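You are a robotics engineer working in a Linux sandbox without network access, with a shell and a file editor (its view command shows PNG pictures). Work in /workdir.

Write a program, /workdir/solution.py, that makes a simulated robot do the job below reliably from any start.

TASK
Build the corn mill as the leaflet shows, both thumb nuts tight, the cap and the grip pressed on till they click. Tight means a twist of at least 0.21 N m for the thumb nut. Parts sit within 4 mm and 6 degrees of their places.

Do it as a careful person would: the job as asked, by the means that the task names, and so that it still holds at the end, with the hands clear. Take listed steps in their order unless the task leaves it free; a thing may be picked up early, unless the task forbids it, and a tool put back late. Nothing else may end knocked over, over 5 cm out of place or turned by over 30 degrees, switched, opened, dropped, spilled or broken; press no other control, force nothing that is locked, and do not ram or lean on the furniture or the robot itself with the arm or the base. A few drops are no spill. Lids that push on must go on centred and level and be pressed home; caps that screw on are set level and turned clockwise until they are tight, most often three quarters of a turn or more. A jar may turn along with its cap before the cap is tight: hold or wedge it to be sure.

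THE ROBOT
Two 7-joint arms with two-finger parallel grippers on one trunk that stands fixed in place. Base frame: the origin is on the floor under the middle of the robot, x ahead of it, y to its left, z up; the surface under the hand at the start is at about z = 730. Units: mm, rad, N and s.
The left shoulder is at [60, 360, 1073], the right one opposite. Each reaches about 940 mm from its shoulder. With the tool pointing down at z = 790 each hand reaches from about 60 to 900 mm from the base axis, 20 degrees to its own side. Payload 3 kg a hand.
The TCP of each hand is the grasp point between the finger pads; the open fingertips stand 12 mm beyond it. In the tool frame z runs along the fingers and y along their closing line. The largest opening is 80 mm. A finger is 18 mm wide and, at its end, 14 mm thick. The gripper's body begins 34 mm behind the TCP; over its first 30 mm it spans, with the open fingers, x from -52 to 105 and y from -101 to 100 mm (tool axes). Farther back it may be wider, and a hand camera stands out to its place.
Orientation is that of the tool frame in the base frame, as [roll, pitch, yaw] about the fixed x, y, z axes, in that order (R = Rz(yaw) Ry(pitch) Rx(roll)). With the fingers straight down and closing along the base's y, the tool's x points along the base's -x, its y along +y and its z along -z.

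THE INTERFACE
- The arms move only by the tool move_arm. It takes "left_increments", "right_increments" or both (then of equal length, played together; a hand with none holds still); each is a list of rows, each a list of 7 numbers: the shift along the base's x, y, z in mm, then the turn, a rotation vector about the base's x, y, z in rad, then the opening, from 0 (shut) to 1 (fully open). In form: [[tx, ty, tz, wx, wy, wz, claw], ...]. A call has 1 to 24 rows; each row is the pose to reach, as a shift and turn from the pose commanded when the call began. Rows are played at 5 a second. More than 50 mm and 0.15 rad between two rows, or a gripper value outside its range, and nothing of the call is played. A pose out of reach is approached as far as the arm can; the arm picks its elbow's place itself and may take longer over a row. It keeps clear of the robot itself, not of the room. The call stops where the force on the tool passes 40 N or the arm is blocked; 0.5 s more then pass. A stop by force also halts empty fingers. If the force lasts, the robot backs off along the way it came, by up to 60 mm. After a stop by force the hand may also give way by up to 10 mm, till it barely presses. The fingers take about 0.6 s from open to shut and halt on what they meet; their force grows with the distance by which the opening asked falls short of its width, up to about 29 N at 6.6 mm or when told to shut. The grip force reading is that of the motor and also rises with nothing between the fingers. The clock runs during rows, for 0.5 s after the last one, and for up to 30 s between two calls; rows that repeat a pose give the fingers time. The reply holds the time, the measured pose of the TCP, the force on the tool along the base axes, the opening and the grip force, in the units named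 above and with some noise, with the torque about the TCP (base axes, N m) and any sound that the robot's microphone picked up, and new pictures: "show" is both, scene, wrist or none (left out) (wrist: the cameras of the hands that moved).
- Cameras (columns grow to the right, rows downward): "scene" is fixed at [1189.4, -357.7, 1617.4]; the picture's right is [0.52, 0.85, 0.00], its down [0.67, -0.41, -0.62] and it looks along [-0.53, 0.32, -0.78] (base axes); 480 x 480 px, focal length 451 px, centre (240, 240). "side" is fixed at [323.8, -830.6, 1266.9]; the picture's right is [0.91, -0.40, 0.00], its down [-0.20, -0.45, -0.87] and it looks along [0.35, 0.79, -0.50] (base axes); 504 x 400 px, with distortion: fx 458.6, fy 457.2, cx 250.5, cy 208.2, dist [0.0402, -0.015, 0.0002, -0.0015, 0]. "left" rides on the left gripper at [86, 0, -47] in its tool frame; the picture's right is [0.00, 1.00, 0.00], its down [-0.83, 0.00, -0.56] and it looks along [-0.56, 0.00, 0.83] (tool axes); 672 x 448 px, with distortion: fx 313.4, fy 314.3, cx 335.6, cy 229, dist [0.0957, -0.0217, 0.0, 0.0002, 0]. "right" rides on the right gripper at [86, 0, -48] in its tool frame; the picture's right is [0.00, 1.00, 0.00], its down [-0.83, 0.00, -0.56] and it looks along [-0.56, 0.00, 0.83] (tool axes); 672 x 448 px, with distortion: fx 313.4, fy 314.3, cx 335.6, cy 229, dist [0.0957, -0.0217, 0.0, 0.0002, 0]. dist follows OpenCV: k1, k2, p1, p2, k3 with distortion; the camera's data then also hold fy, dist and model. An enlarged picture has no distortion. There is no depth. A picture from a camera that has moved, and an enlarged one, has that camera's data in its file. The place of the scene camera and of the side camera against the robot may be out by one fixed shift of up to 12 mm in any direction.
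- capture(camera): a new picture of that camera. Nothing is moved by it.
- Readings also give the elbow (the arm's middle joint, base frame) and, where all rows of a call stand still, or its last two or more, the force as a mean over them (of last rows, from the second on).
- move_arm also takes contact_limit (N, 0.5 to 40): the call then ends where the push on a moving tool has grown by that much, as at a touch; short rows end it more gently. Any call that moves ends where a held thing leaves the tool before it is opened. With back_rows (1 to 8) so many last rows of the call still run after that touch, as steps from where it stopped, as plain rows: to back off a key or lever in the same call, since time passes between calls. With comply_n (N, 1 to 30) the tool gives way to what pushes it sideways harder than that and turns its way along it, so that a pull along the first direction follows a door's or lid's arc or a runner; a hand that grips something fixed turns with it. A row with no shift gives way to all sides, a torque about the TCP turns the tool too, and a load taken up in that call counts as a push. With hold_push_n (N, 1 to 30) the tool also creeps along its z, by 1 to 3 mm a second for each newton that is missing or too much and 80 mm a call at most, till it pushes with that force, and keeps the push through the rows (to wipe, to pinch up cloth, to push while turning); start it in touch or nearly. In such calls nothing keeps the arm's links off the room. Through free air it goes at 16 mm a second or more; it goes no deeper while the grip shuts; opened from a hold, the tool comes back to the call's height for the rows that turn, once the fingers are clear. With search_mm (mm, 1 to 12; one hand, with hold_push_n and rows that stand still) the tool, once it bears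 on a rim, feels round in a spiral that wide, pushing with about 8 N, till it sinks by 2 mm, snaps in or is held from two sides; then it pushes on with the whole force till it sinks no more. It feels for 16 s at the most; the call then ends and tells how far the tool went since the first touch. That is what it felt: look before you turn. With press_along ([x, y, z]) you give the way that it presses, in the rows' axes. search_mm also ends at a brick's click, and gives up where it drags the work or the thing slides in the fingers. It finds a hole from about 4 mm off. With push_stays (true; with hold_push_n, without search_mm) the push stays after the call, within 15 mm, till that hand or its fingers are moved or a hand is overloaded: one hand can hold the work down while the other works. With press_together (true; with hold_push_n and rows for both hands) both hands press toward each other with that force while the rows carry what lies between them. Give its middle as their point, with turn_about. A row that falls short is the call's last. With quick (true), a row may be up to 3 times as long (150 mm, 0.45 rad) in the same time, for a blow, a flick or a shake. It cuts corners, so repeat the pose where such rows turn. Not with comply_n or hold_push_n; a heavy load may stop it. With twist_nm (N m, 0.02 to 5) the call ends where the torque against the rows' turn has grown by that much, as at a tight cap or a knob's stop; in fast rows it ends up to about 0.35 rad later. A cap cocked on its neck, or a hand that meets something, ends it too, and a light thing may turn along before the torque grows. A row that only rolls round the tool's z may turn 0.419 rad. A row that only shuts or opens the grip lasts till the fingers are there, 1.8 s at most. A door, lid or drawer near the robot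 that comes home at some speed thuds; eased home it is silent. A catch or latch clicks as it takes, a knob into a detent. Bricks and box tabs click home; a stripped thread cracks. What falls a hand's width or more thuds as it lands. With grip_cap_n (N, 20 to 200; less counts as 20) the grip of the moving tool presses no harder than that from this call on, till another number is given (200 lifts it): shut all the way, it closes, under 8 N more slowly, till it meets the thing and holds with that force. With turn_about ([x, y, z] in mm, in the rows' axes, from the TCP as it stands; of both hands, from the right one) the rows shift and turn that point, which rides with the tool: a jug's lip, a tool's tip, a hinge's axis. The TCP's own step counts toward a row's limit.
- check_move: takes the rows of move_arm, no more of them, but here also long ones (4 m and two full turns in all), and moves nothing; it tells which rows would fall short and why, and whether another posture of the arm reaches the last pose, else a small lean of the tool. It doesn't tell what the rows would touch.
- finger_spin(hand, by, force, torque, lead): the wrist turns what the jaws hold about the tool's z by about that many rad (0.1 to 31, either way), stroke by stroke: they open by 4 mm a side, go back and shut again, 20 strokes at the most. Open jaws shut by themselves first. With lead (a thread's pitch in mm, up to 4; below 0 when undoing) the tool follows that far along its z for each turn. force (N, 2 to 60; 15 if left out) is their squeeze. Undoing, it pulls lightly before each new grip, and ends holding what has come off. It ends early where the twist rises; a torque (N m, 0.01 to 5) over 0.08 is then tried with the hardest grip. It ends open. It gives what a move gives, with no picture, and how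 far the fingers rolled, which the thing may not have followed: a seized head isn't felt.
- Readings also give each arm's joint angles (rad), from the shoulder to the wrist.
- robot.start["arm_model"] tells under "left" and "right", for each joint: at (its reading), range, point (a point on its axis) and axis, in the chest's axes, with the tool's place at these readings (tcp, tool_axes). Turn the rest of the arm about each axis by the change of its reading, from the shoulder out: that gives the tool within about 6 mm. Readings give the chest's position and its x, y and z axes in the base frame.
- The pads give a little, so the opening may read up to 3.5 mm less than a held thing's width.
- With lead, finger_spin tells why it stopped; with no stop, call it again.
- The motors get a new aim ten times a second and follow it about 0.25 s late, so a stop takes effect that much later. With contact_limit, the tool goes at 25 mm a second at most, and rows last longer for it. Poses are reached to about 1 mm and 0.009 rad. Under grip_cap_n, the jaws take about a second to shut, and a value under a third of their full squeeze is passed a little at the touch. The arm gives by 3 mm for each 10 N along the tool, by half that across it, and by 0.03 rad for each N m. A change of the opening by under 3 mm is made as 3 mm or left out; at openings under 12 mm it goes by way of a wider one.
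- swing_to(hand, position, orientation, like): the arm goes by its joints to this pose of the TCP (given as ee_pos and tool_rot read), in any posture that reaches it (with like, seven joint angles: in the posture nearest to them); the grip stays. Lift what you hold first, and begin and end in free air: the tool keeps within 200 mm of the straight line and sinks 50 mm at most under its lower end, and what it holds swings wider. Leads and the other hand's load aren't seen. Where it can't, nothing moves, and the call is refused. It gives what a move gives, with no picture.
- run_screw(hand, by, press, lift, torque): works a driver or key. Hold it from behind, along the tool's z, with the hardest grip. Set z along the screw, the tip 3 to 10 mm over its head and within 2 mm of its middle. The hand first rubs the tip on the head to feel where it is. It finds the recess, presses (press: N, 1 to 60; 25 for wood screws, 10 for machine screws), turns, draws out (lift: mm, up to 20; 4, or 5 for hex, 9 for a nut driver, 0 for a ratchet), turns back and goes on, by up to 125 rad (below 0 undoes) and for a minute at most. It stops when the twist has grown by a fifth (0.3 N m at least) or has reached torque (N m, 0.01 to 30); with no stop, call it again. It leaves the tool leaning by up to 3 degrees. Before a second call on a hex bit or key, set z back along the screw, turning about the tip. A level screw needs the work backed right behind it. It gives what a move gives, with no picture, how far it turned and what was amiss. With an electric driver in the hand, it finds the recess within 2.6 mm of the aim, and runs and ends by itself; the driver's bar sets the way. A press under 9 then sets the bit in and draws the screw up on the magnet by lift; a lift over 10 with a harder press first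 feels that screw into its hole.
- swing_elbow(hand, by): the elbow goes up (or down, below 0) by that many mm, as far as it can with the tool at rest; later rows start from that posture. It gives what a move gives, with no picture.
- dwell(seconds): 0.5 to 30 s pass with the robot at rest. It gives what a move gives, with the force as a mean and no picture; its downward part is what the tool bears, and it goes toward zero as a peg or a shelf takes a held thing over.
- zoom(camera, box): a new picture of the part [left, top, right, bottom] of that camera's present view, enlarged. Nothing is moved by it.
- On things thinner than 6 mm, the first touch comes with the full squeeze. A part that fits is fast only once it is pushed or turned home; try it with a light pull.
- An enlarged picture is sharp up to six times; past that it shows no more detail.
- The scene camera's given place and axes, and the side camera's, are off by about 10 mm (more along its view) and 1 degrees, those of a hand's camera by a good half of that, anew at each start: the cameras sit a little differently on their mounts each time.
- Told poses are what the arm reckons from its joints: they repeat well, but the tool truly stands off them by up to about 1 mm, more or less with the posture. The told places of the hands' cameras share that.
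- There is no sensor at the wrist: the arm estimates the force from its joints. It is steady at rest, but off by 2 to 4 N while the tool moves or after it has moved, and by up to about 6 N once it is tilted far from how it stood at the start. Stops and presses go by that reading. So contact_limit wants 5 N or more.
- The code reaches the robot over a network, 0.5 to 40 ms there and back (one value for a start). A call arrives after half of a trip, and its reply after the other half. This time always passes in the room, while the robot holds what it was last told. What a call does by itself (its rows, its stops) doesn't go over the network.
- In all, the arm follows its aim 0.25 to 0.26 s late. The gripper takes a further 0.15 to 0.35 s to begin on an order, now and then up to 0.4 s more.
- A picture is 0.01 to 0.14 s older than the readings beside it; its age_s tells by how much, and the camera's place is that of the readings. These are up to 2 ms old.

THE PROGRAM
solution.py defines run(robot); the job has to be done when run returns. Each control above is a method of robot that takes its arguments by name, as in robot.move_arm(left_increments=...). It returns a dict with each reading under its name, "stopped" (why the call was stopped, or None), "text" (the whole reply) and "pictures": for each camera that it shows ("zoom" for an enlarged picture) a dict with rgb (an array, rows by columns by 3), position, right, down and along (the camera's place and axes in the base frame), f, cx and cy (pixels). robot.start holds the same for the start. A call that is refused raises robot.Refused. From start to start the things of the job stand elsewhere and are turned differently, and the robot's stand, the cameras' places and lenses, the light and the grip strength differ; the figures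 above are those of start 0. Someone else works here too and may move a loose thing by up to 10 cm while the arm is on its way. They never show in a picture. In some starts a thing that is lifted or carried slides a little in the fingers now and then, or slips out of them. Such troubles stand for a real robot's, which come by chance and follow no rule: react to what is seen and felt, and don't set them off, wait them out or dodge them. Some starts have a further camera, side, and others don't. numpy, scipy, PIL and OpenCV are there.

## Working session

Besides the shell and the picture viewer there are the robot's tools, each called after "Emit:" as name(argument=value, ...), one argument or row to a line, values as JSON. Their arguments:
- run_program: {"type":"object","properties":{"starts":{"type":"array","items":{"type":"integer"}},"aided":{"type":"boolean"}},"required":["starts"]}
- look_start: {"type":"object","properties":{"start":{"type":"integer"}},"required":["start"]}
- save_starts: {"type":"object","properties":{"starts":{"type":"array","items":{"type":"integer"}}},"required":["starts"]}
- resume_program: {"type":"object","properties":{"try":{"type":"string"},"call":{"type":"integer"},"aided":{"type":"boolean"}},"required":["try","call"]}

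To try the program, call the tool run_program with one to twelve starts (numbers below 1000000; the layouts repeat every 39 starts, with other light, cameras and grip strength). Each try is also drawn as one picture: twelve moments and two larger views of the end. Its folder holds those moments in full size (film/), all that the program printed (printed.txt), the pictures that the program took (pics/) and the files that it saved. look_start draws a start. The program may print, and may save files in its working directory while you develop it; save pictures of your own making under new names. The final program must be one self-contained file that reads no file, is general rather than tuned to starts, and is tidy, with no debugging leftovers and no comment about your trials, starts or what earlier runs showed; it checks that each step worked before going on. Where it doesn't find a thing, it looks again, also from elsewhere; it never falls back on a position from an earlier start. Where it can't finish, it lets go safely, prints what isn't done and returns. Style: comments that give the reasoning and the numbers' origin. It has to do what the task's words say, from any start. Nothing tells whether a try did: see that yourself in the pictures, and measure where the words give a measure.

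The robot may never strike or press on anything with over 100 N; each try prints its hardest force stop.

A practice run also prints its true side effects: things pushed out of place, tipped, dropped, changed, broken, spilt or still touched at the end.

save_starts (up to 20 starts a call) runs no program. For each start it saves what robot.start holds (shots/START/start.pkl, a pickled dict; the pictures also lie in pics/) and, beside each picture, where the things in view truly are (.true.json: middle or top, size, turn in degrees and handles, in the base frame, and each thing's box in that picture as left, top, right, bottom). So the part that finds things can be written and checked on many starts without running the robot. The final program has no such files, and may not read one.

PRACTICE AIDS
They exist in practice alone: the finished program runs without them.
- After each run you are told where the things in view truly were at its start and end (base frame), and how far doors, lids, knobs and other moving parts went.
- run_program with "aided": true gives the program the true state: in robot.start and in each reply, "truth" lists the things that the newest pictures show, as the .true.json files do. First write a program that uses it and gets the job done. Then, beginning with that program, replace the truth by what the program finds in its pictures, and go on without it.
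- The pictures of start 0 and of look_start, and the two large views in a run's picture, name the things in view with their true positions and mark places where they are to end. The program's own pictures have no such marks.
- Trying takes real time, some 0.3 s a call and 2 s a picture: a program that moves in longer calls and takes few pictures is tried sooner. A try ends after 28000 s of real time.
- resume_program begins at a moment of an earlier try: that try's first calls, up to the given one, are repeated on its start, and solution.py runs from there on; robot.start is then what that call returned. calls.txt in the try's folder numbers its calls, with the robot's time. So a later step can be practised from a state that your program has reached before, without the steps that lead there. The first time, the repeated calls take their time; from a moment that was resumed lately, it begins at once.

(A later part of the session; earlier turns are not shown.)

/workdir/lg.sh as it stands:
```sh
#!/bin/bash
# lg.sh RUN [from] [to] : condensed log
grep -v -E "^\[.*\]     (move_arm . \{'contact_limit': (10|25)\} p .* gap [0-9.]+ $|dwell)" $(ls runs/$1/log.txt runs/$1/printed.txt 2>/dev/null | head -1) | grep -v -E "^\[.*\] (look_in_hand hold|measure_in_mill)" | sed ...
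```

```bash
cd /workdir && cat src/h_plan.py
```

```text
# ----------------------------------------------------------------------------------------------
# Planning: how to hold a part and which way to go, clear of everything that was seen
# ----------------------------------------------------------------------------------------------

# Where each part is pinched: the width there, that place's x and y on the part (the pan and the
# hopper are too wide for the jaws and are taken by the wall), and how far down the fingertips go.
# Those of the bridge stay high, since the shaft comes up through it toward the palm.
PINCH = {"pan": (3, 0, 79.5, 10), "bed": (26, 0, 0, 24), "runner": (54, 0, 0, 24), "hopper": (2, 0, 62, 44.2),
         "shaft": (12, 0, 0, 116), "bridge": (32, 0, 0, 3), "nut": (28.6, 0, 0, 4), "bush": (31, 0, 0, 9.5),
         "crank": (29, 0, 0, 3), "cap": (24, 0, 0, 4), "grip": (24, 0, 0, 20)}
BY_THE_WALL = ("pan", "hopper")
PITCHES = np.radians([12, 24, 36, 45, 54, 63, 76, 90, 104, 117, 126, 135, 144])
SPARE = 22.0  # by how much the jaws open wider than the part
ROOM = 18.0  # the clearance wanted on the way
STEEPEST = 1.15  # rad: how far the tool may lean
LEAN_COST = (0.8, 1.8)  # for each rad, in taking a part and in placing it
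CEILING = 1110.0

# T is the tool's pose in the part's frame. Putting the part down is planned with that pose unrolled.
Grasp = collections.namedtuple("Grasp", "T unrolled width opening cost")
Plan = collections.namedtuple("Plan", "cost name arm grasp pick place")


def pinches(name, T, aside):
    """The places to pinch a part at: the pose of the pads' middle, the width there, and a cost.
    A part that is only to be laid aside offers more of them."""
    fallen, top = tilt(T) > 30, shape_of(name).hull[:, 2].max()
    places = [(*PINCH[kind(name)], turn, 0) for turn in ((0, np.pi) if name in ("crank", *BY_THE_WALL) else (0,))]
    if aside and name == "crank":  # by its pin
        places += [(10, PIN_X, 0, 14, turn, 0.5) for turn in np.arange(8) * np.pi / 4]
    if aside and name == "bridge":  # deeper; also off its middle, which weighs on the pads' friction, up to its rests
        places = [(32, x, 0, 1, 0, (x / 22) ** 2) for x in (0, -16, 16, -28, 28, -40, 40)]
    pitches = [0] if name in BY_THE_WALL and tilt(T) < 10 else [0, *PITCHES, *-PITCHES]
    for (width, x, y, tips, turn, cost), pitch in itertools.product(places, pitches):
        # The pad's foremost corner reaches to tips, or nearly to the top of a part that is taken from its foot's side.
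        corner = 8 * abs(np.cos(pitch)) + 9 * abs(np.sin(pitch))
        height = tips + corner if abs(pitch) < 1.6 else top - 1.5 - corner
        # Pitched, the pads have only their corners on the thin bridge.
        yield pose((x, y, height), tool_axes(turn) @ rot((0, pitch, 0))), width, cost + 8 * pitch ** 2 * (name == "bridge")
    if fallen and aside and kind(name) in SMALL:  # end to end
        for turn in (np.pi / 2, -np.pi / 2):
            yield pose((0, 0, top / 2), rot((0, np.pi / 2, 0)) @ tool_axes(turn)), top, 0.3


def grasps(name, T, goal):
    """All ways to hold a part. On a lying one the fingers may have to stay back, to keep off the ground.
    A bridge beyond the upright tool's reach is taken with the tool rolled. The jaws then open little,
    so that the lower finger clears the board while the upper one gets over half of the bridge's side."""
    aside = goal[2, 3] < BOARD_Z + 10
    rolls = np.radians([0, 5, -5, 8, -8, 11, -11, 13, -13] if name == "bridge" and aside else [0])
    for (pads, width, cost), roll in itertools.product(pinches(name, T, aside), rolls):
        for back in (0, 3, 7) if tilt(T) > 30 else (0, 3) if 0 < abs(roll) < 0.1 else (0,):
            tool = backed(pads, 4 + back)  # the pads' middle is 4 mm beyond the TCP
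            yield Grasp(turned(tool, rot((roll, 0, 0)), pads[:3, 3]), tool, width, width + (12 if roll else SPARE),
                        cost + back / 5 + 6 * abs(roll))


def spins(name, T, count=24):
    """The poses in which a part looks the same as in T."""
    if name == "crank":
        return [T]
    if name == "bridge":
        return [T, T @ pose(R=rot_z(np.pi))]
    steepest = np.arctan2(T[2, 1], T[2, 0])  # starting from here, one of them has a level closing line
    return [T @ pose(R=rot_z(steepest + 2 * np.pi * k / count)) for k in range(count)]


def nearest_spin(name, T, like):
    """Of the poses in which a part looks the same as in T, the one that is most like another."""
    if shape_of(name).round:
        return pose(T[:3, 3], rot_between(like[:3, 2], T[:3, 2]) @ like[:3, :3])
    return max(spins(name, T), key=lambda spin: spin[:3, 0] @ like[:3, 0])


def backed(T, distance):
    return T @ pose((0, 0, -distance))


def leaning(tool):
    return np.arccos(np.clip(-tool[..., 2, 2], -1, 1))


def raised(T, height):
    return shifted(T, UP * max(height - T[2, 3], 0))


def finger_points(gap):
    points = FINGER_POINTS + (0, gap / 2, 0)
    return np.vstack([points, points * (-1, -1, 1)])


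class Planner:
    def __init__(self, world, arms, margin=0.0):
        self.world, self.arms = world, arms
        self.margin = margin  # the room to spare round the things, in taking a part
        self.shunned = []  # (arm, tool pose) of plans that went wrong

    def gaps(self, arm, points, *but, radii=0.0, margin=0.0):
        """The least distance of the points from each thing, the parked hand, the ground and the room's sides."""
        world = self.world
        things = world.things(*but) + [(HAND, other.home) for other in self.arms if other is not arm]
        side = points[:, 1] - world.board[1, 3]
        counter = np.maximum(TABLE_HALF + 20 + side, points[:, 2] - COUNTER_Z)
        rows = np.vstack([world.room(points, things, 35 + 1.5 * np.max(radii)) - margin,
                          points[:, 2] - world.ground(points), TABLE_HALF + 8 - side, counter])
        return (rows - radii).min(1)

    def link_gaps(self, arm, q, *but):
        """The same for the elbow, the forearm and the wrist, as balls."""
        _, joints, axes = arm.forward(q)
        balls = np.r_[np.linspace(joints[3], joints[4], 6), [joints[5] + s * 45 * axes[5] for s in (-1, 1)]]
        return self.gaps(arm, balls, *but, radii=np.r_[100, 82, 66, 60, 56, 48, 48, 48])

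    def cost(self, arm, name, part, grasp, placing):
        """How tight it is for the open hand to come to a part, or to leave it upward; infinite where it cannot."""
        T = part @ (grasp.unrolled if placing else grasp.T)
        way, margin = (UP, 0.0) if placing else (-T[:3, 2], self.margin)
        if leaning(T) > STEEPEST or (HAND_POINTS @ T[2, :3]).min() + T[2, 3] < TABLE_Z:
            return np.inf
        hand, fingers = apply(T, HAND_POINTS), apply(T, finger_points(grasp.width + SPARE if placing else grasp.opening))
        own = shape_of(name).distance(apply(inv(part), hand)).min()
        # The fingers' place is known best, so a millimetre counts double for them.
        gaps = np.r_[own, self.gaps(arm, np.r_[hand, hand + 40 * way], name, margin=margin) - 2,
                     2 * self.gaps(arm, np.r_[fingers, fingers + 20 * way], name, margin=margin / 2)]
        q = arm.solve(T) if gaps.min() > 0.3 else None
        if q is None or arm.solve(shifted(T, 50 * way)) is None:
            return np.inf
        links = self.link_gaps(arm, q, name)
        if links.min() < 5:
            return np.inf
        twist = wrap(yaw_and_lean(T[:3, :3])[0] - arm.azimuth(T[:3, 3]))
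        failures = sum(other is arm and np.linalg.norm((P - T)[:3] / (0.5, 0.5, 0.5, 40)) < 1 for other, P in self.shunned)
        return (np.exp(-gaps / 7).sum() + np.exp(-links / 20).sum() + np.exp((0.72 - q[3]) / 0.12)
                + 0.03 * twist ** 2 + 2 * failures + LEAN_COST[placing] * leaning(T))

    def best_spin(self, arm, name, parts, grasp, placing):
        return min(((self.cost(arm, name, part, grasp, placing), part) for part in parts), key=lambda pair: pair[0])

    def plans(self, name, T, goals):
        """For each goal, the arm and the grasp that suit a part best both at T and there, or None."""
        picks, starts = {}, spins(name, T)
        for goal in goals:
            ends, candidates, best = spins(name, goal), [], None
            for grasp in grasps(name, T, goal):
                leans = leaning(np.array(starts) @ grasp.T).min(), leaning(np.array(ends) @ grasp.unrolled).min()
                for arm in self.arms if max(leans) < STEEPEST else ():
                    cost = grasp.cost + max(0, -arm.sign * (T[1, 3] - goal[1, 3])) / 200  # rather not across the mill
                    candidates.append((cost + np.dot(LEAN_COST, leans), cost, arm, grasp))
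            for least, cost, arm, grasp in sorted(candidates, key=lambda candidate: candidate[0]):
                if best and least + 0.4 > best.cost:
                    break
                key = arm.side, grasp.T.tobytes()
                if key not in picks:
                    picks[key] = self.best_spin(arm, name, starts, grasp, False)
                picking, pick = picks[key]
                if cost + picking < (best.cost if best else np.inf):
                    placing, place = self.best_spin(arm, name, ends, grasp, True)
                    if cost + picking + placing < (best.cost if best else np.inf):
                        best = Plan(cost + picking + placing, name, arm, grasp, pick, place)
            yield best

    def plan(self, name, T, goal):
        return next(self.plans(name, T, [goal]))

    def spots(self, name):
        """Free places for a part on the table in front of the board, the best first: the pose in which
        it is let go, and the one into which it then falls. Close over the ground the hand can tip
        a part by 75 degrees only, and its weight has to do the rest of a quarter turn."""
        world, shape = self.world, shape_of(name)
        ways = [(0, 0)]
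        if tilt(world.poses[name]) > 30:
            ways += [(0.3, 0), (-0.3, 0)] if name == "crank" else [(0.3, 0), (np.pi / 2, np.pi / 2), (np.pi / 2 + 0.3, np.pi / 2)]
        if name == "shaft":  # it does not stand by itself
            ways = [(np.pi / 2, np.pi / 2)]
        for tips in ways:
            found = []
            for x, y, turn in itertools.product((-215, -250, -285), range(-300, 301, 50), range(2, 10 if tips[0] else 3)):
                T, settled = (world.resting(shape, rot_z(turn * np.pi / 4) @ rot((tip, 0, 0)), apply(world.board, (x, y, 0)))
                              for tip in tips)
                room = world.room(apply(T, shape.hull), world.things(name)).min()
                if room > 30 and T[0, 3] > 370:  # nearer to the trunk the arms are cramped
                    far = np.linalg.norm(T[:2, 3] - world.poses[name][:2, 3])
                    found.append((far / 5 - min(room, 90), T, settled))
            for _, T, settled in sorted(found, key=lambda entry: entry[0])[:40 if tips[0] else 8]:
                yield T, settled

    def room(self, arm, T):
        """The clearance of a hand at a pose, with what it holds."""
        points = [HAND_POINTS, finger_points(arm.opening or arm.gap)]
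        if arm.held:
            points.append(apply(arm.hold, np.r_[shape_of(arm.held).hull, shape_of(arm.held).skin]))
        points = apply(T, np.vstack(points))
        # Any loose part may have been moved into the way unseen; the hopper is 50 mm high.
        return min(self.gaps(arm, points, arm.held).min(), points[:, 2].min() - BOARD_Z - 40)

    def clear(self, arm, T):
        """The lowest pose over T that has room, or else the one that has most."""
        best = (-np.inf, T)
        for height in np.arange(T[2, 3], max(CEILING, T[2, 3] + 1), 12.0):
            over = arm.within_reach(raised(T, height)) if height > T[2, 3] else T
            room = self.room(arm, over)
            if room > best[0] + 1:
                best = (room, over)
            if room > ROOM:
                break
        return best[1]

    def route(self, arm, goal):
        """Poses to go through: straight up till the hand is clear, across as low as can be, straight down."""
        start, end = self.clear(arm, arm.T), self.clear(arm, goal)
        wanted = min(ROOM, self.room(arm, start), self.room(arm, end)) - 2
        best = (-np.inf, None)
        for height in [0, *np.arange(min(start[2, 3], end[2, 3]) + 40, CEILING, 40.0)]:
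            A, B = (arm.within_reach(raised(T, height)) if height > T[2, 3] else T for T in (start, end))
            # Near the wall or the leaflet the hand may have to turn elsewhere than all along the way.
            inner = np.r_[0.5 * (A + B)[:2, 3] * (0.9, 0.7), max(A[2, 3], B[2, 3])]
            for via in ([], [pose(inner, rot_z(arm.azimuth(inner) - arm.azimuth(T[:3, 3])) @ T[:3, :3]) for T in (A, B)]):
                way = [A, *via, B]
                room = min(self.room(arm, T) for T in [A, *arm.path(*way, step=25.0)[len(arm.path(A, step=25.0)):]])
                if room > best[0] + 1:
                    best = (room, way)
                if room > wanted:
                    return [*way, goal]
        return [*best[1], goal]
```

```bash
cd /workdir && W=230 ./lg.sh 033_start77 1 2000 | awk -F'[[ ]' '$2>=300' | head -120
```

```text
[304 1412s] fit 71 refit crank at [785.9 -306.6 742.4] tilt 15.3 d=[0.53 0.17 1.12] r=[1.5 1.3 0.4] q 0.51 
[304 1412s] fit 72 lie crank at [791.9 -306.9 741.8] tilt 0.0 d=[0.3 0.44 -0.16] r=[-0. 0. -0.8] q 0.25 
[304 1413s] fit 73 lie crank at [789.4 -306.5 745.2] tilt 15.2 d=[0.66 -0.74 1.05] r=[0.4 -1. 1.4] q 0.47 
[304 1413s] fit 74 lie crank at [797.7 -302.8 757. ] tilt 90.9 d=[-15.01 0.57 0.98] r=[1.9 0. 8. ] q 0.38 
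[304 1413s] inspect crank right t15
[304 1413s] plan crank crank right cost 1.41 pick [790. -306. 758.] yaw 118 lean 15 place [589. 34. 919.] yaw -15 lean 12
[304 1413s] ==== pick crank right cost 1.41 pick [790. -306. 758.] yaw 118 lean 15 place [589. 34. 919.] yaw -15 lean 12
[306 1417s] fit 75 refit crank at [787.2 -305.9 742.1] tilt 12.3 d=[1.31 0.68 -0.29] r=[2.3 -3. 1. ] q 0.50 
[306 1417s] fit 76 lie crank at [790.5 -305.9 741.1] tilt 0.0 d=[-0.53 0.24 -0.87] r=[-0. 0. 1.3] q 0.41 
[306 1417s] fit 77 lie crank at [786.3 -303.8 741.2] tilt 14.8 d=[-0.31 0.71 -3.02] r=[0.8 -1.6 0.6] q 0.56 
[306 1417s] fit 78 lie crank at [801.8 -298.7 753.2] tilt 85.3 d=[-1.32 0.34 -1.37] r=[-0.5 5. 0.8] q 0.28 
[306 1418s] fit 79 refit crank at [789.9 -304.9 736.9] tilt 0.0 d=[-0.4 0.71 2.19] r=[0. 0. 1.] q 0.37 
[306 1418s] plan crank crank right cost 1.20 pick [791. -306. 760.] yaw 117 lean 9 place [589. 34. 919.] yaw -15 lean 12
[306 1418s] ==== pick crank right cost 1.20 pick [791. -306. 760.] yaw 117 lean 9 place [589. 34. 919.] yaw -15 lean 12
[308 1420s] fit 80 refit crank at [787.2 -305.5 742.8] tilt 12.8 d=[-0.07 -0.89 -0.69] r=[-2.3 -1.4 3.2] q 0.64 
[308 1420s] fit 81 lie crank at [790.9 -306.2 742.2] tilt 0.0 d=[-0.82 -0.03 0.25] r=[0. 0. 2.3] q 0.40 
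[308 1420s] fit 82 lie crank at [787.7 -305.4 742.8] tilt 11.7 d=[0.44 -0.8 -1.37] r=[-1.6 -4. 2. ] q 0.55 
[308 1421s] fit 83 lie crank at [779.5 -313.2 758.9] tilt 95.5 d=[-21.28 -15.56 6.62] r=[84.5 -151.9 -9.4] q 0.32 
[308 1421s] fit 84 refit crank at [790.2 -305. 739.2] tilt 0.0 d=[-0.8 1.47 1.34] r=[0. 0. -1.1] q 0.41 
[314 1452s] fit 85 look_in_hand crank at [575.6 -10. 950.1] tilt 1.3 d=[0.17 -0.69 0.28] r=[-0.2 1.3 0.8] q 0.89 
[315 1453s] fit 86 look_at_mill base at [588.8 33.3 741.7] tilt 0.0 d=[1.01 -1.08 -0.5 ] r=[-0. -0. -0.1] q 0.78 
[316 1455s] fit 87 look_at_mill shaft at [588. 34.3 793.3] tilt 0.2 d=[0.07 0.15 0.13] r=[0.2 0.3 0. ] q 0.84 
[319 1468s] move_arm r {'contact_limit': 7.0} p [588.9 34.5 918.2] F [-1.4, -0.5, -0.8] gap 28.9 stopped in row 1 (right hand): TOUCH
[319 1468s] lower foot h 160.2 off [0.22 -0.25]
[322 1476s] fit 88 measure_in_mill crank at [587.7 33.8 902. ] tilt 1.2 d=[-0.98 -0.33 0.31] r=[-1. -0.5 -0.2] q 0.79 
[322 1476s] plan cap cap right cost 0.71 pick [713. -182. 758.] yaw 7 lean 0 place [589. 33. 942.] yaw 24 lean 0
[322 1476s] ==== pick cap right cost 0.71 pick [713. -182. 758.] yaw 7 lean 0 place [589. 33. 942.] yaw 24 lean 0
[324 1481s] fit 89 refit cap at [713.3 -181.5 741.5] tilt 0.2 d=[0.36 0.03 -0.52] r=[0. 0.2 0. ] q 0.89 
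[330 1499s] fit 90 look_in_hand cap at [588.4 32.6 962.4] tilt 0.4 d=[-0.17 -1.1 0.8 ] r=[-0.1 -0. 0. ] q 0.94 
[331 1500s] fit 91 look_at_mill base at [588.3 33.2 741.6] tilt 0.0 d=[-0.49 -0.1 -0.09] r=[0. -0. -0.] q 0.87 
[332 1501s] fit 92 look_at_mill shaft at [587.5 34.2 793.3] tilt 0.2 d=[-0.03 0.02 0.02] r=[-0.1 -0. 0. ] q 0.82 
[335 1510s] move_arm r {'contact_limit': 7.0} p [589.1 35.6 940.6] F [-0.1, -0.6, 1.0] gap 23.0 stopped in row 1 (right hand): TOUCH
[335 1510s] lower foot h 183.8 off [1.03 0.12]
[338 1516s] fit 93 measure_in_mill cap at [588.5 34.7 925.4] tilt 0.3 d=[-0.32 0.12 0.8 ] r=[0. 0.3 -0. ] q 0.90 
[342 1524s] move_arm r {'contact_limit': 7.0} p [588.9 35.2 955.8] F [-1.6, -0.3, 0.9] gap 0.0 stopped in row 2 (right hand): TOUCH
[343 1535s] move_arm r {'hold_push_n': 26} p [590.1 35.4 954.6] F [-5.9, -5.4, 26.0] gap 0.0 heard: snap
[346 1541s] fit 94 measure_in_mill cap at [588.8 34.3 924.3] tilt 0.7 d=[0.26 -0.44 -0.27] r=[-0. 0.7 -0. ] q 0.91 
[346 1541s] plan grip grip right cost 0.30 pick [708. -356. 774.] yaw -1 lean 0 place [526. 49. 950.] yaw 29 lean 0
[346 1541s] ==== pick grip right cost 0.30 pick [708. -356. 774.] yaw -1 lean 0 place [526. 49. 950.] yaw 29 lean 0
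[348 1547s] fit 95 refit grip at [708.2 -355.6 741. ] tilt 0.6 d=[0.05 0.18 -0.97] r=[-0.1 0.6 -0. ] q 0.85 
[353 1571s] fit 96 look_in_hand grip at [526.4 48.7 968.4] tilt 0.4 d=[-0.35 -1.22 -0.09] r=[-0.3 0.2 0. ] q 0.96 
[354 1573s] fit 97 look_at_mill base at [587.9 33.6 741.7] tilt 0.0 d=[-0.4 0.42 0.12] r=[0. 0. -0.1] q 0.75 
[355 1574s] fit 98 look_at_mill crank at [588.4 33.9 902.4] tilt 2.3 d=[1.65 -0.15 0.34] r=[-0.7 -1. 0.5] q 0.83 
[358 1585s] move_arm r {'contact_limit': 7.0} p [525.6 52.5 946.5] F [0.7, -0.2, 0.2] gap 23.0 
[358 1585s] lower foot h 172.7 off [0.08 0.5 ]
[359 1586s] fit 99 look_in_hand grip at [525.7 51.5 914.7] tilt 0.3 d=[0.21 0.17 0.25] r=[-0.1 -0. 0. ] q 0.91 
[362 1593s] fit 100 measure_in_mill grip at [524.7 51. 913.4] tilt 2.6 d=[-0.92 -0.49 -1.29] r=[-0.9 -2.5 -0. ] q 0.82 
[366 1602s] move_arm r {'contact_limit': 7.0} p [523.3 51.7 966.9] F [-0.5, -0.4, 2.3] gap 0.0 stopped in row 2 (right hand): TOUCH
[367 1612s] move_arm r {'hold_push_n': 26} p [522.4 54.7 963.5] F [-8.1, 0.7, 26.0] gap 0.0 heard: snap
[370 1619s] fit 101 measure_in_mill grip at [524.3 52.2 911. ] tilt 3.8 d=[-0.46 1.16 -3.73] r=[-0.8 -3.7 -0. ] q 0.85 
[372 1622s] fit 102 measure_in_mill cap at [585.2 33.7 925.1] tilt 0.7 d=[-3.16 -0.96 0.36] r=[-0.5 -0.5 0. ] q 0.73 
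[372 1622s] look_over cap [0.62 -2.65 183.36]
[375 1626s] move_arm r {'contact_limit': 7.0} p [585.2 34.4 941.7] F [-0.8, -1.2, 1.7] gap 44.5 
[380 1642s] fit 103 measure_in_mill grip at [524.1 54.2 911.1] tilt 0.3 d=[-0.24 1.97 -0.55] r=[0.2 -0.2 0. ] q 0.33 
[380 1642s] TROUBLE in measure_in_mill the grip is not seen in its place
[380 1642s] TROUBLE in look_over the grip is not seen in its place
[380 1642s] Trouble: the grip is not seen in its place
[383 1648s] ==== take_stock grip
[410 1709s] fit 104 follow_mill base at [587.8 34.1 741.6] tilt 0.0 d=[-0.14 0.49 -0.09] r=[0. 0. 0.6] q 0.70 
[410 1709s] follow_mill q 0.70 [587.78 34.14 741.61]
[413 1724s] fit 105 refit grip at [523.3 54.4 911.6] tilt 5.6 d=[-1.03 2.17 0.65] r=[-1.6 -1.3 -0.1] q 0.33 
[413 1724s] fit 106 lie grip at [524.6 57.3 909.9] tilt 0.0 d=[-0.34 0.83 -0.24] r=[-0. -0. 0.] q 0.65 
[413 1724s] fit 107 lie grip at [520.3 58.6 917.9] tilt 10.6 d=[1.06 0.87 4.46] r=[-5.2 -26.1 -0. ] q 0.68 
[413 1725s] fit 108 lie grip at [497.8 63.2 923.9] tilt 50.2 d=[-2.47 1.18 3.93] r=[-0.8 -4.1 -0.1] q 0.52 
[413 1725s] fit 109 lie grip at [522.2 57.9 950.8] tilt 180.0 d=[1.3 -0.57 -1.35] r=[0. -0. -0.] q 0.66 
[413 1725s] inspect grip left t0
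[413 1725s] plan grip grip left cost 0.30 pick [525. 57. 942.] yaw -53 lean 0 place [526. 50. 950.] yaw -34 lean 0
[413 1725s] ==== pick grip left cost 0.30 pick [525. 57. 942.] yaw -53 lean 0 place [526. 50. 950.] yaw -34 lean 0
[415 1730s] fit 110 refit grip at [524.4 57.4 912. ] tilt 4.4 d=[-0.15 0.03 2.09] r=[-1. -4.3 -0. ] q 0.87 
[415 1730s] fit 111 refit grip at [522.2 58.3 912.1] tilt 0.0 d=[-0.65 0.53 0.13] r=[0. -0. 0.] q 0.53 
[418 1749s] move_arm l {'contact_limit': 25} p [522.4 57.7 978.7] F [-0.3, 1.1, -2.5] gap 23.0 heard: pop
[420 1756s] fit 112 look_in_hand grip at [545.4 35.5 955.7] tilt 2.6 d=[-0.72 -0.35 -1.19] r=[1.2 2.5 0.1] q 0.98 
[421 1758s] fit 113 look_at_mill base at [587.1 34.5 741.9] tilt 0.0 d=[-0.64 0.41 0.32] r=[0. 0. -0.4] q 0.69 
[422 1759s] fit 114 look_at_mill crank at [587.2 35.8 902.5] tilt 1.9 d=[-0.46 0.93 -0.04] r=[0.4 0.1 0.3] q 0.10 
[425 1771s] move_arm l {'contact_limit': 7.0} p [524. 52.5 975.5] F [-1.0, 1.0, -2.2] gap 23.0 stopped in row 1 (left hand): TOUCH
[425 1771s] lower foot h 200.4 off [0.25 -0.34]
[426 1773s] fit 115 look_in_hand grip at [528.1 49.4 942.7] tilt 7.1 d=[3.3 -1.87 0.41] r=[-3.3 -6. 0.2] q 0.98 
[428 1778s] fit 116 look_in_hand grip at [520.1 -0.1 957.9] tilt 0.4 d=[-0.1 0.26 0.23] r=[0.1 -0. 0.1] q 0.97 
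[429 1780s] fit 117 look_at_mill base at [587. 34.8 742. ] tilt 0.0 d=[-0.11 0.23 0.03] r=[0. 0. -0.] q 0.77 
[430 1782s] fit 118 look_at_mill crank at [586.2 34.8 902.5] tilt 2.9 d=[-1.3 -0.28 -0.06] r=[-1.1 0.9 0.3] q 0.08 
[433 1793s] move_arm l {'contact_limit': 7.0} p [524.5 52.4 979.2] F [-1.3, 0.3, -2.9] gap 23.0 stopped in row 1 (left hand): TOUCH
[433 1793s] lower foot h 204.3 off [0.6 -0.3]
[434 1795s] fit 119 look_in_hand grip at [525.8 50.9 946.1] tilt 1.6 d=[0.77 -0.71 -0.23] r=[-0.8 -1.3 -0. ] q 0.95 
[435 1855s] move_arm l {'hold_push_n': 10, 'search_mm': 3, 'press_along': [0, 0, -1]} p [513.9 57.2 920.5] F [-3.6, 2.0, 6.2] gap 23.0 the left tool went since the first touch: [-10.9, 5.1, -56.8] | heard: thud
[436 1857s] fit 120 look_in_hand grip at [524.9 52.8 891.8] tilt 23.7 d=[4.5 -2.37 3.81] r=[-6.4 -11.9 -0.2] q 0.74 
[437 1869s] move_arm l {} p [513.9 57.5 920.5] F [-0.1, 0.7, 1.5] gap 44.9 heard: thud
[439 1873s] fit 121 measure_in_mill grip at [524.8 54.2 915.9] tilt 0.7 d=[-0.18 1.4 3.94] r=[0.5 0.5 0. ] q 0.08 
[439 1873s] TROUBLE in measure_in_mill the grip is not seen in its place
[439 1873s] Trouble: the grip is not seen in its place
[442 1879s] ==== take_stock grip
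[469 1940s] fit 122 follow_mill base at [587.4 34.3 741.8] tilt 0.0 d=[0.41 -0.48 -0.17] r=[0. -0. 0.5] q 0.66 
[469 1940s] follow_mill q 0.66 [587.44 34.29 741.79]
[469 1944s] find grip q0.69 [460. 106. 754.] t88
[472 1966s] fit 123 refit grip at [469.8 87.1 753.5] tilt 90.1 d=[0.18 -0.43 0.56] r=[-1.8 -0.9 -0.2] q 0.94 
[472 1966s] inspect grip left t90
[472 1967s] plan grip grip right cost 3.46 pick [453. 117. 757.] yaw 113 lean 39 place [524. 47. 952.] yaw 68 lean 54
[472 1967s] ==== pick grip right cost 3.46 pick [453. 117. 757.] yaw 113 lean 39 place [524. 47. 952.] yaw 68 lean 54
[476 1983s] fit 124 refit grip at [470.2 87.2 753.5] tilt 89.6 d=[0.45 0.1 -0.02] r=[0.3 0.2 -0.1] q 0.96 
[481 2014s] fit 125 look_in_hand grip at [515.2 22.8 966.8] tilt 48.8 d=[0.26 0.1 -1.6 ] r=[4.7 -1.8 -0.2] q 0.89 
[482 2016s] fit 126 look_at_mill base at [588.7 32.9 741.8] tilt 0.0 d=[1.23 -1.35 -0.02] r=[0. -0. -0.7] q 0.73 
[483 2017s] fit 127 look_at_mill crank at [588.7 32.1 902.2] tilt 1.8 d=[-0.46 -1.17 -0.25] r=[0.6 0.2 -0.8] q 0.21 
[485 2027s] fit 128 look_in_hand grip at [526.3 50.7 960.1] tilt 0.9 d=[0.34 0.26 0.56] r=[-0.5 -0.2 0.3] q 0.78 
[487 2035s] move_arm r {'contact_limit': 7.0} p [525.2 48.4 949.9] F [-0.7, -3.4, -3.0] gap 23.0 
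[487 2035s] lower foot h 173.3 off [0.04 0.1 ]
[488 2036s] fit 129 look_in_hand grip at [525.3 48.1 915.4] tilt 3.4 d=[-0.92 -2.34 0.28] r=[-3.2 1.4 -0. ] q 0.75 
[489 2041s] move_arm r {} p [525.2 48.3 950. ] F [-1.1, -2.2, -1.6] gap 44.9 heard: thud
[491 2044s] fit 130 measure_in_mill grip at [524.8 48.1 938.3] tilt 0.1 d=[-0.54 0.03 23.53] r=[-0. 0. 0.] q 0.03 
[491 2044s] TROUBLE in measure_in_mill the grip is not seen in its place
[491 2044s] Trouble: the grip is not seen in its place
[495 2054s] ==== take_stock grip
[522 2118s] fit 131 follow_mill base at [588.3 33.8 741.8] tilt 0.0 d=[-0.35 0.89 0.06] r=[-0. 0. 0.3] q 0.68 
[522 2118s] follow_mill q 0.68 [588.33 33.83 741.83]
[522 2121s] find grip q0.60 [451. 154. 755.] t88
[525 2142s] fit 132 refit grip at [459.2 134.4 753.9] tilt 90.0 d=[0.23 -0.02 -0.12] r=[-1.6 -0.7 0.5] q 0.96 
[525 2142s] inspect grip left t90
[525 2143s] plan grip grip left cost 3.67 pick [446. 165. 758.] yaw -66 lean 27 place [525. 47. 951.] yaw -121 lean 63
[525 2143s] ==== pick grip left cost 3.67 pick [446. 165. 758.] yaw -66 lean 27 place [525. 47. 951.] yaw -121 lean 63
[527 2149s] fit 133 refit grip at [459.4 133.6 753.9] tilt 90.0 d=[0.26 -0.79 -0.07] r=[-0. 0. -0.] q 0.95 
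[533 2184s] fit 134 look_in_hand grip at [512.3 28.1 974.3] tilt 62.6 d=[2.02 4.81 3.04] r=[0.3 -0.1 -0.6] q 0.81 
[534 2186s] fit 135 look_at_mill base at [587.3 34.2 741.8] tilt 0.0 d=[-1. 0.42 -0.01] r=[0. 0. -0.] q 0.62 
```

```bash
cd /workdir && for s in 60 72 45 68; do echo "=== $s"; n=$(grep -n "==== pick grip" runs/033_start$s/log.txt | tail -1 | cut -d: -f1); tail -n +$n runs/033_start$s/log.txt | grep -v -E "look_in_hand hold|^\[.*\] measure_in_mill" | sed -E 's/ +/ /g; s/\[ /[/g; s/ M \[[^]]*\]//; s/ [0-9.]+s$//' | cut -c1-200; done
```

```text
=== 60
[363 1710s] ==== pick grip right cost 0.29 pick [624. -418. 774.] yaw -7 lean 0 place [536. -25. 950.] yaw 32 lean 0
[366 1717s] fit 98 refit grip at [624.6 -417.8 741.1] tilt 0.5 d=[0.82 0.1 -0.91] r=[0. 0.5 -0. ] q 0.86 
[367 1720s] move_arm r {'contact_limit': 10} p [624.6 -418.3 774.7] F [0.1, 0.2, 0.0] gap 45.7 
[369 1726s] move_arm r {'contact_limit': 25} p [624.4 -418.1 809.3] F [0.9, 0.7, -2.2] gap 23.2 
[371 1735s] fit 99 look_in_hand grip at [536.1 -24.7 969.1] tilt 0.4 d=[-0.2 0.23 -0.42] r=[-0. 0.3 -0. ] q 0.94 
[372 1736s] fit 100 look_at_mill base at [600.5 -25.1 742. ] tilt 0.0 d=[0.51 0.26 -0.03] r=[-0. 0. -0.] q 0.74 
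[373 1738s] fit 101 look_at_mill crank at [601. -25.5 902.8] tilt 2.4 d=[0.92 -0.83 0.13] r=[-0.9 -0.2 -2.3] q 0.85 
[376 1748s] move_arm r {'contact_limit': 7.0} p [535.2 -22.8 946.9] F [1.1, -0.5, 0.3] gap 23.2 
[376 1748s] lower foot h 172.5 off [-0.42 -0.28]
[377 1750s] fit 102 look_in_hand grip at [535.2 -22.4 914.6] tilt 0.7 d=[-0.01 -0.13 0.14] r=[0.1 -0.4 -0. ] q 0.95 
[380 1756s] fit 103 measure_in_mill grip at [535.7 -22.6 913.5] tilt 2.7 d=[0.49 -0.22 -1.47] r=[-0.2 -2.7 -0. ] q 0.88 
[384 1766s] move_arm r {'contact_limit': 7.0} p [533.5 -22.3 967. ] F [0.0, -0.1, 2.3] gap 0.0 stopped in row 2 (right hand): TOUCH
[385 1778s] move_arm r {'hold_push_n': 26} p [532.8 -19.9 964.3] F [-8.7, -0.5, 26.6] gap 0.0 heard: snap
[388 1785s] fit 104 measure_in_mill grip at [535.9 -21.3 911.3] tilt 3.1 d=[0.23 1.39 -3.62] r=[-0. -3.1 -0. ] q 0.90 
[390 1788s] fit 105 measure_in_mill cap at [599.9 -25.5 924.2] tilt 0.7 d=[-1.71 -0.35 -0.73] r=[0.1 -0.7 0. ] q 0.91 
[390 1788s] look_over cap [0.42 -0.7 182.27]
[393 1794s] move_arm r {'contact_limit': 7.0} p [599.8 -25.4 940.6] F [-0.3, -0.1, 0.4] gap 44.8 
[395 1803s] move_arm r {'contact_limit': 10} p [600.7 -25.3 940.2] F [0.2, -0.9, -0.2] gap 23.2 
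[398 1811s] fit 106 measure_in_mill grip at [536.8 -21.1 912. ] tilt 2.8 d=[0.84 0.2 -0.01] r=[-0.4 -2.8 -0. ] q 0.90 
[398 1811s] look_over grip [-3.91 -63.79 169.99]
[401 1816s] move_arm r {'contact_limit': 7.0} p [535.5 -21.1 943.8] F [0.7, -0.5, -1.0] gap 45.4 
[403 1827s] move_arm r {'contact_limit': 10} p [534.7 -24.8 944.2] F [0.5, 0.3, -0.7] gap 23.2 
[406 1834s] fit 107 measure_in_mill grip at [536.4 -24.6 912. ] tilt 2.8 d=[-0.24 0.35 0.06] r=[0.3 -2.8 -0. ] q 0.88 
[406 1834s] look_over grip [-0.35 -64.15 170.05]
[411 1843s] end 14:39:55
=== 72
[305 1525s] ==== pick grip right cost 0.28 pick [648. -382. 774.] yaw -7 lean 0 place [517. -28. 950.] yaw 43 lean 0
[307 1531s] fit 77 refit grip at [647.3 -382.6 741.3] tilt 0.5 d=[-0.29 -0.2 -0.69] r=[0.1 0.5 -0. ] q 0.81 
[307 1531s] fit 78 lie grip at [647.4 -382.7 741.5] tilt 0.0 d=[-0.22 -0.24 -0.48] r=[0. 0. -0.1] q 0.80 
[307 1531s] fit 79 lie grip at [647.3 -382.6 741.4] tilt 0.5 d=[-7.57 0.57 -3.96] r=[2.2 16.4 0. ] q 0.81 
[307 1531s] fit 80 lie grip at [636. -382.8 755.9] tilt 99.3 d=[-39.9 3.88 1.87] r=[-11.8 -170.3 -0. ] q 0.44 
[307 1531s] fit 81 lie grip at [647.6 -382.7 781.3] tilt 180.0 d=[2.95 -0.27 -2.65] r=[-0. -0. -0.] q 0.79 
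[308 1535s] move_arm r {'contact_limit': 10} p [648.3 -383. 773.6] F [-0.2, -0.7, 3.1] gap 45.4 
[311 1541s] move_arm r {'contact_limit': 25} p [647. -382.7 808.7] F [0.1, -0.2, -1.8] gap 23.2 
[313 1550s] fit 82 look_in_hand grip at [534.9 -9.7 956.9] tilt 0.6 d=[-0.39 0.55 0.15] r=[0.4 0.2 0. ] q 0.98 
[314 1551s] fit 83 look_at_mill base at [579.5 -15.1 741.9] tilt 0.0 d=[-0.47 -0.23 -0.12] r=[-0. 0. -0.1] q 0.70 
[315 1552s] fit 84 look_at_mill crank at [579.8 -13.1 901.1] tilt 2.2 d=[-0.14 0.88 0.13] r=[-0.6 -1.5 0.5] q 0.73 
[318 1562s] move_arm r {'contact_limit': 7.0} p [516.2 -25.6 946.4] F [-0.7, 0.1, 2.0] gap 23.2 
[318 1562s] lower foot h 172.7 off [0.21 0.39]
[319 1564s] fit 85 look_in_hand grip at [515.5 -26.1 915.7] tilt 0.1 d=[-0.3 -0.81 1.14] r=[-0. -0.2 0. ] q 0.97 
[322 1571s] fit 86 measure_in_mill grip at [515.5 -26.2 914. ] tilt 3.0 d=[-0.04 -0.1 -0.91] r=[0.5 -2.9 -0. ] q 0.85 
[326 1581s] move_arm r {'contact_limit': 7.0} p [513.3 -25.9 966.6] F [-1.1, -1.0, 8.1] gap 0.0 
[327 1593s] move_arm r {'hold_push_n': 26} p [512.9 -24.5 964.4] F [-6.5, -0.4, 23.9] gap 0.0 heard: snap
[330 1601s] fit 87 measure_in_mill grip at [516.1 -24.9 910. ] tilt 1.3 d=[0.57 1.33 -4.87] r=[-0.9 -1. 0. ] q 0.73 
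[332 1604s] fit 88 measure_in_mill cap at [578.8 -14.5 925.5] tilt 0.8 d=[-0.19 -0.99 0.62] r=[-0.3 -0.7 -0. ] q 0.89 
[332 1604s] look_over cap [-0.7 -0.49 183.62]
[335 1610s] move_arm r {'contact_limit': 7.0} p [578.5 -14.3 941.5] F [-0.9, 0.4, 2.8] gap 45.3 
[337 1622s] move_arm r {'contact_limit': 10} p [579.5 -14.1 941.5] F [-2.8, 0.3, 2.8] gap 22.9 
[340 1630s] fit 89 measure_in_mill grip at [515.8 -24.9 912. ] tilt 3.3 d=[-0.3 0.04 0.08] r=[0.1 -3.3 -0. ] q 0.87 
[340 1630s] look_over grip [-3.11 -64.37 170.08]
[343 1634s] move_arm r {'contact_limit': 7.0} p [513.8 -24.6 943.6] F [0.3, -0.2, 3.3] gap 44.9 
[345 1644s] move_arm r {'contact_limit': 10} p [514.3 -27.2 944.2] F [0.0, 1.2, 1.7] gap 23.2 
[348 1651s] fit 90 measure_in_mill grip at [513.4 -27.6 915.5] tilt 2.1 d=[-2.9 0.35 3.61] r=[1.7 1.3 0. ] q 0.47 
[348 1651s] look_over grip [-0.93 -67.22 173.61]
[353 1658s] end 14:36:49
=== 45
[399 1851s] ==== pick grip right cost 0.32 pick [725. -439. 774.] yaw -3 lean 0 place [585. -25. 949.] yaw 33 lean 0
[401 1858s] fit 101 refit grip at [722.3 -440.1 741.7] tilt 0.2 d=[-3.18 -1.58 -0.25] r=[0.2 0.1 0. ] q 0.90 
[402 1862s] move_arm r {'contact_limit': 10} p [722.6 -439.9 774. ] F [-0.8, 3.7, -0.7] gap 44.5 
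[404 1869s] move_arm r {'contact_limit': 25} p [722.8 -439.9 808.7] F [-1.3, 1.6, 0.5] gap 23.4 
[406 1879s] fit 102 look_in_hand grip at [605.3 -10.7 956.6] tilt 0.3 d=[-0.29 0.27 -0.22] r=[0. 0.2 -0. ] q 0.97 
[407 1880s] fit 103 look_at_mill base at [648.7 -24.7 741.5] tilt 0.0 d=[-0.2 0.03 0.14] r=[0. 0. -0.1] q 0.76 
[408 1882s] fit 104 look_at_mill crank at [648.6 -24.2 902.2] tilt 2.5 d=[1.24 1.35 0.39] r=[-1. 0.5 1.8] q 0.81 
[411 1892s] move_arm r {'contact_limit': 7.0} p [583.7 -25.4 949.4] F [-2.6, 2.8, 5.3] gap 23.4 
[411 1892s] lower foot h 175.6 off [0.37 0.87]
[414 1901s] fit 105 measure_in_mill grip at [583.8 -26. 913.3] tilt 3.2 d=[0.32 -0.76 -4.21] r=[-0.3 -3.2 -0. ] q 0.85 
[418 1910s] move_arm r {'contact_limit': 7.0} p [581.1 -24.8 966.5] F [-2.3, 2.0, 6.4] gap 0.0 
[419 1922s] move_arm r {'hold_push_n': 26} p [580.6 -23.5 964.1] F [-9.5, 2.7, 26.7] gap 0.0 heard: snap
[422 1929s] fit 106 measure_in_mill grip at [583.6 -25.6 910.9] tilt 3.4 d=[-0.15 0.43 -3.67] r=[0.1 -3.4 0. ] q 0.88 
[424 1932s] fit 107 measure_in_mill cap at [647.7 -24.8 924.4] tilt 1.0 d=[-0.54 -0.64 -0.13] r=[0.2 -1. 0. ] q 0.92 
[424 1932s] look_over cap [0.11 -1.06 182.87]
[427 1937s] move_arm r {'contact_limit': 7.0} p [647.8 -25.1 940.2] F [-2.5, 1.6, 1.4] gap 44.5 
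[429 1950s] move_arm r {'contact_limit': 10} p [649.1 -24.5 940.4] F [-4.1, 2.1, 2.9] gap 23.0 
[432 1957s] fit 108 measure_in_mill grip at [585.4 -25.7 910.9] tilt 3.0 d=[1.71 -0.13 -0.67] r=[-0.4 -2.9 -0. ] q 0.88 
[432 1957s] look_over grip [0.67 -63.36 169.33]
[435 1964s] swing_to r {'hand': 'right'} p [579.3 -423.1 1080.2] F [-2.7, 2.0, 2.3] gap 45.0 
[438 1967s] end 14:42:31
=== 68
[401 1748s] ==== pick grip left cost 4.89 pick [504. -149. 745.] yaw -179 lean 27 place [635. 78. 951.] yaw -54 lean 63
[405 1763s] fit 83 refit grip at [538.3 -149.1 741. ] tilt 88.6 d=[0.55 -1.15 -0.51] r=[-0. 1.4 -0.1] q 0.96 
[406 1767s] move_arm l {'contact_limit': 10} p [505.2 -149.5 745.5] F [1.2, 0.7, -2.5] gap 45.5 
[408 1774s] move_arm l {'contact_limit': 25} p [505. -149.6 780.5] F [3.4, 1.7, -2.8] gap 23.0 
[411 1797s] fit 84 look_in_hand grip at [634.7 79.3 972.5] tilt 63.0 d=[1.54 -1.41 0.5 ] r=[0. 0.1 0.1] q 0.94 
[412 1798s] fit 85 look_at_mill base at [701. 74.6 742.4] tilt 0.0 d=[0.34 -0.57 0.59] r=[-0. -0. -0.2] q 0.66 
[413 1800s] fit 86 look_at_mill crank at [701.3 75.6 902.6] tilt 3.2 d=[1.38 1.04 0.38] r=[1. -0.8 -0.2] q 0.56 
[415 1811s] swing_to l {'hand': 'left'} p [637.4 71.4 991.3] F [2.1, -0.6, -3.7] gap 23.0 
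[417 1819s] fit 87 look_in_hand grip at [636.2 74.8 960.1] tilt 0.3 d=[0.8 -0.77 -0.07] r=[-0.1 -0.1 -0. ] q 0.97 
[419 1828s] move_arm l {'contact_limit': 7.0} p [631.2 78.5 971.1] F [1.2, -0.7, -3.4] gap 23.0 stopped in row 1 (left hand): TOUCH
[419 1828s] lower foot h 197.2 off [-0.6 -0.39]
[420 1830s] fit 88 look_in_hand grip at [634.1 75.5 939.9] tilt 1.5 d=[-0.63 0.62 0.3 ] r=[1. 0.8 0. ] q 0.81 
[422 1842s] fit 89 look_in_hand grip at [633.4 79.6 971.1] tilt 64.0 d=[-0.45 0.19 0.55] r=[0.1 0.1 0.1] q 0.96 
[423 1843s] fit 90 look_at_mill base at [700.9 74.9 742.7] tilt 0.0 d=[-0.16 0.28 0.23] r=[-0. -0. -0.] q 0.68 
[424 1845s] fit 91 look_at_mill crank at [700.5 75.9 902.5] tilt 3.3 d=[-0.67 0.01 -0.31] r=[0.5 0. -1.8] q 0.75 
[426 1854s] fit 92 look_in_hand grip at [634.7 76.7 960.6] tilt 0.5 d=[0.41 -0.73 -0.03] r=[-0.1 -0.1 -0. ] q 0.99 
[428 1868s] move_arm l {'contact_limit': 7.0} p [631.1 80.9 951.2] F [3.5, -1.9, -3.5] gap 23.0 stopped in row 1 (left hand): TOUCH
[428 1868s] lower foot h 177.3 off [-0.08 -0.34]
[431 1878s] fit 93 measure_in_mill grip at [635.3 77.7 912.8] tilt 3.2 d=[0.89 0.74 -5.84] r=[1. -3. 0.] q 0.92 
[435 1892s] move_arm l {'contact_limit': 7.0} p [633.3 76.6 966.8] F [0.7, 1.7, 0.4] gap 0.0 stopped in row 2 (left hand): TOUCH
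[436 1904s] move_arm l {'hold_push_n': 26} p [633.1 74.4 964.2] F [-8.4, 2.3, 26.0] gap 0.0 heard: snap
[439 1911s] fit 94 measure_in_mill grip at [633.9 76.7 909.5] tilt 0.6 d=[-1.41 -0.94 -3.16] r=[0.1 -0.6 0. ] q 0.52 
[441 1914s] fit 95 measure_in_mill cap at [697.9 75.9 925.1] tilt 0.4 d=[-2.46 -0.01 -0.58] r=[0.3 0.3 -0. ] q 0.39 
[441 1914s] TROUBLE in measure_in_mill the cap is not seen in its place
[441 1914s] TROUBLE in look_over the cap is not seen in its place
[441 1914s] Trouble: the cap is not seen in its place
[444 1921s] swing_to l {'hand': 'left'} p [580.5 475.4 1079.6] F [0.5, 3.0, 0.0] gap 44.6 
[445 1922s] ==== take_stock grip
[472 1988s] fit 96 follow_mill base at [699.5 75. 742.8] tilt 0.0 d=[-1.35 0.14 0.1 ] r=[-0. -0. 0.] q 0.60 
[472 1988s] follow_mill q 0.60 [699.5 75. 742.76]
[475 2008s] fit 97 refit grip at [633.5 77. 910.5] tilt 5.0 d=[-0.36 0.21 1.03] r=[-1.3 -4.2 -0. ] q 0.91 
[475 2008s] fit 98 refit grip at [635. 76.8 907.5] tilt 0.0 d=[3.28 -0.57 -2.95] r=[-0. -0. 0.] q 0.75 
[475 2008s] inspect grip left t5
[479 2019s] move_arm l {'contact_limit': 7.0} p [628.9 77.6 965.4] F [0.0, 2.5, 0.0] gap 0.0 stopped in row 2 (left hand): TOUCH
[480 2031s] move_arm l {'hold_push_n': 26} p [628.3 75.5 964.3] F [-8.3, 2.7, 26.1] gap 0.0 
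[483 2039s] fit 99 measure_in_mill grip at [632.4 77.4 911.6] tilt 0.3 d=[-1.12 0.47 -1.18] r=[0.1 -0.2 -0. ] q 0.70 
[485 2044s] fit 100 measure_in_mill cap at [697.1 75.5 924.6] tilt 0.6 d=[-1.94 -0.57 -1.13] r=[0.1 -0.6 0. ] q 0.78 
[485 2044s] look_over cap [-0.49 -2.43 181.87]
[488 2050s] move_arm l {'contact_limit': 7.0} p [696.6 75.3 940.3] F [0.1, 1.7, 0.5] gap 45.2 
[490 2060s] move_arm l {'contact_limit': 10} p [700.2 75.2 940.4] F [0.2, 1.9, 0.2] gap 23.2 
[493 2068s] fit 101 measure_in_mill grip at [636.3 76.7 911.4] tilt 3.4 d=[3.89 -0.73 -1.34] r=[-1. -3.2 0. ] q 0.90 
[493 2068s] look_over grip [-1.51 -63.22 168.67]
[496 2074s] move_arm l {'contact_limit': 7.0} p [634.9 77.1 942.7] F [0.9, 1.4, 0.9] gap 45.4 
[498 2085s] move_arm l {'contact_limit': 10} p [634.4 76.1 942.5] F [1.2, 2.8, 1.1] gap 23.6 
[501 2093s] fit 102 measure_in_mill grip at [633.6 76.6 915.4] tilt 0.7 d=[-2.7 1.43 2.69] r=[0.3 0.6 -0. ] q 0.67 
[501 2093s] look_over grip [-1.42 -65.94 172.69]
[506 2103s] end 14:44:16
```

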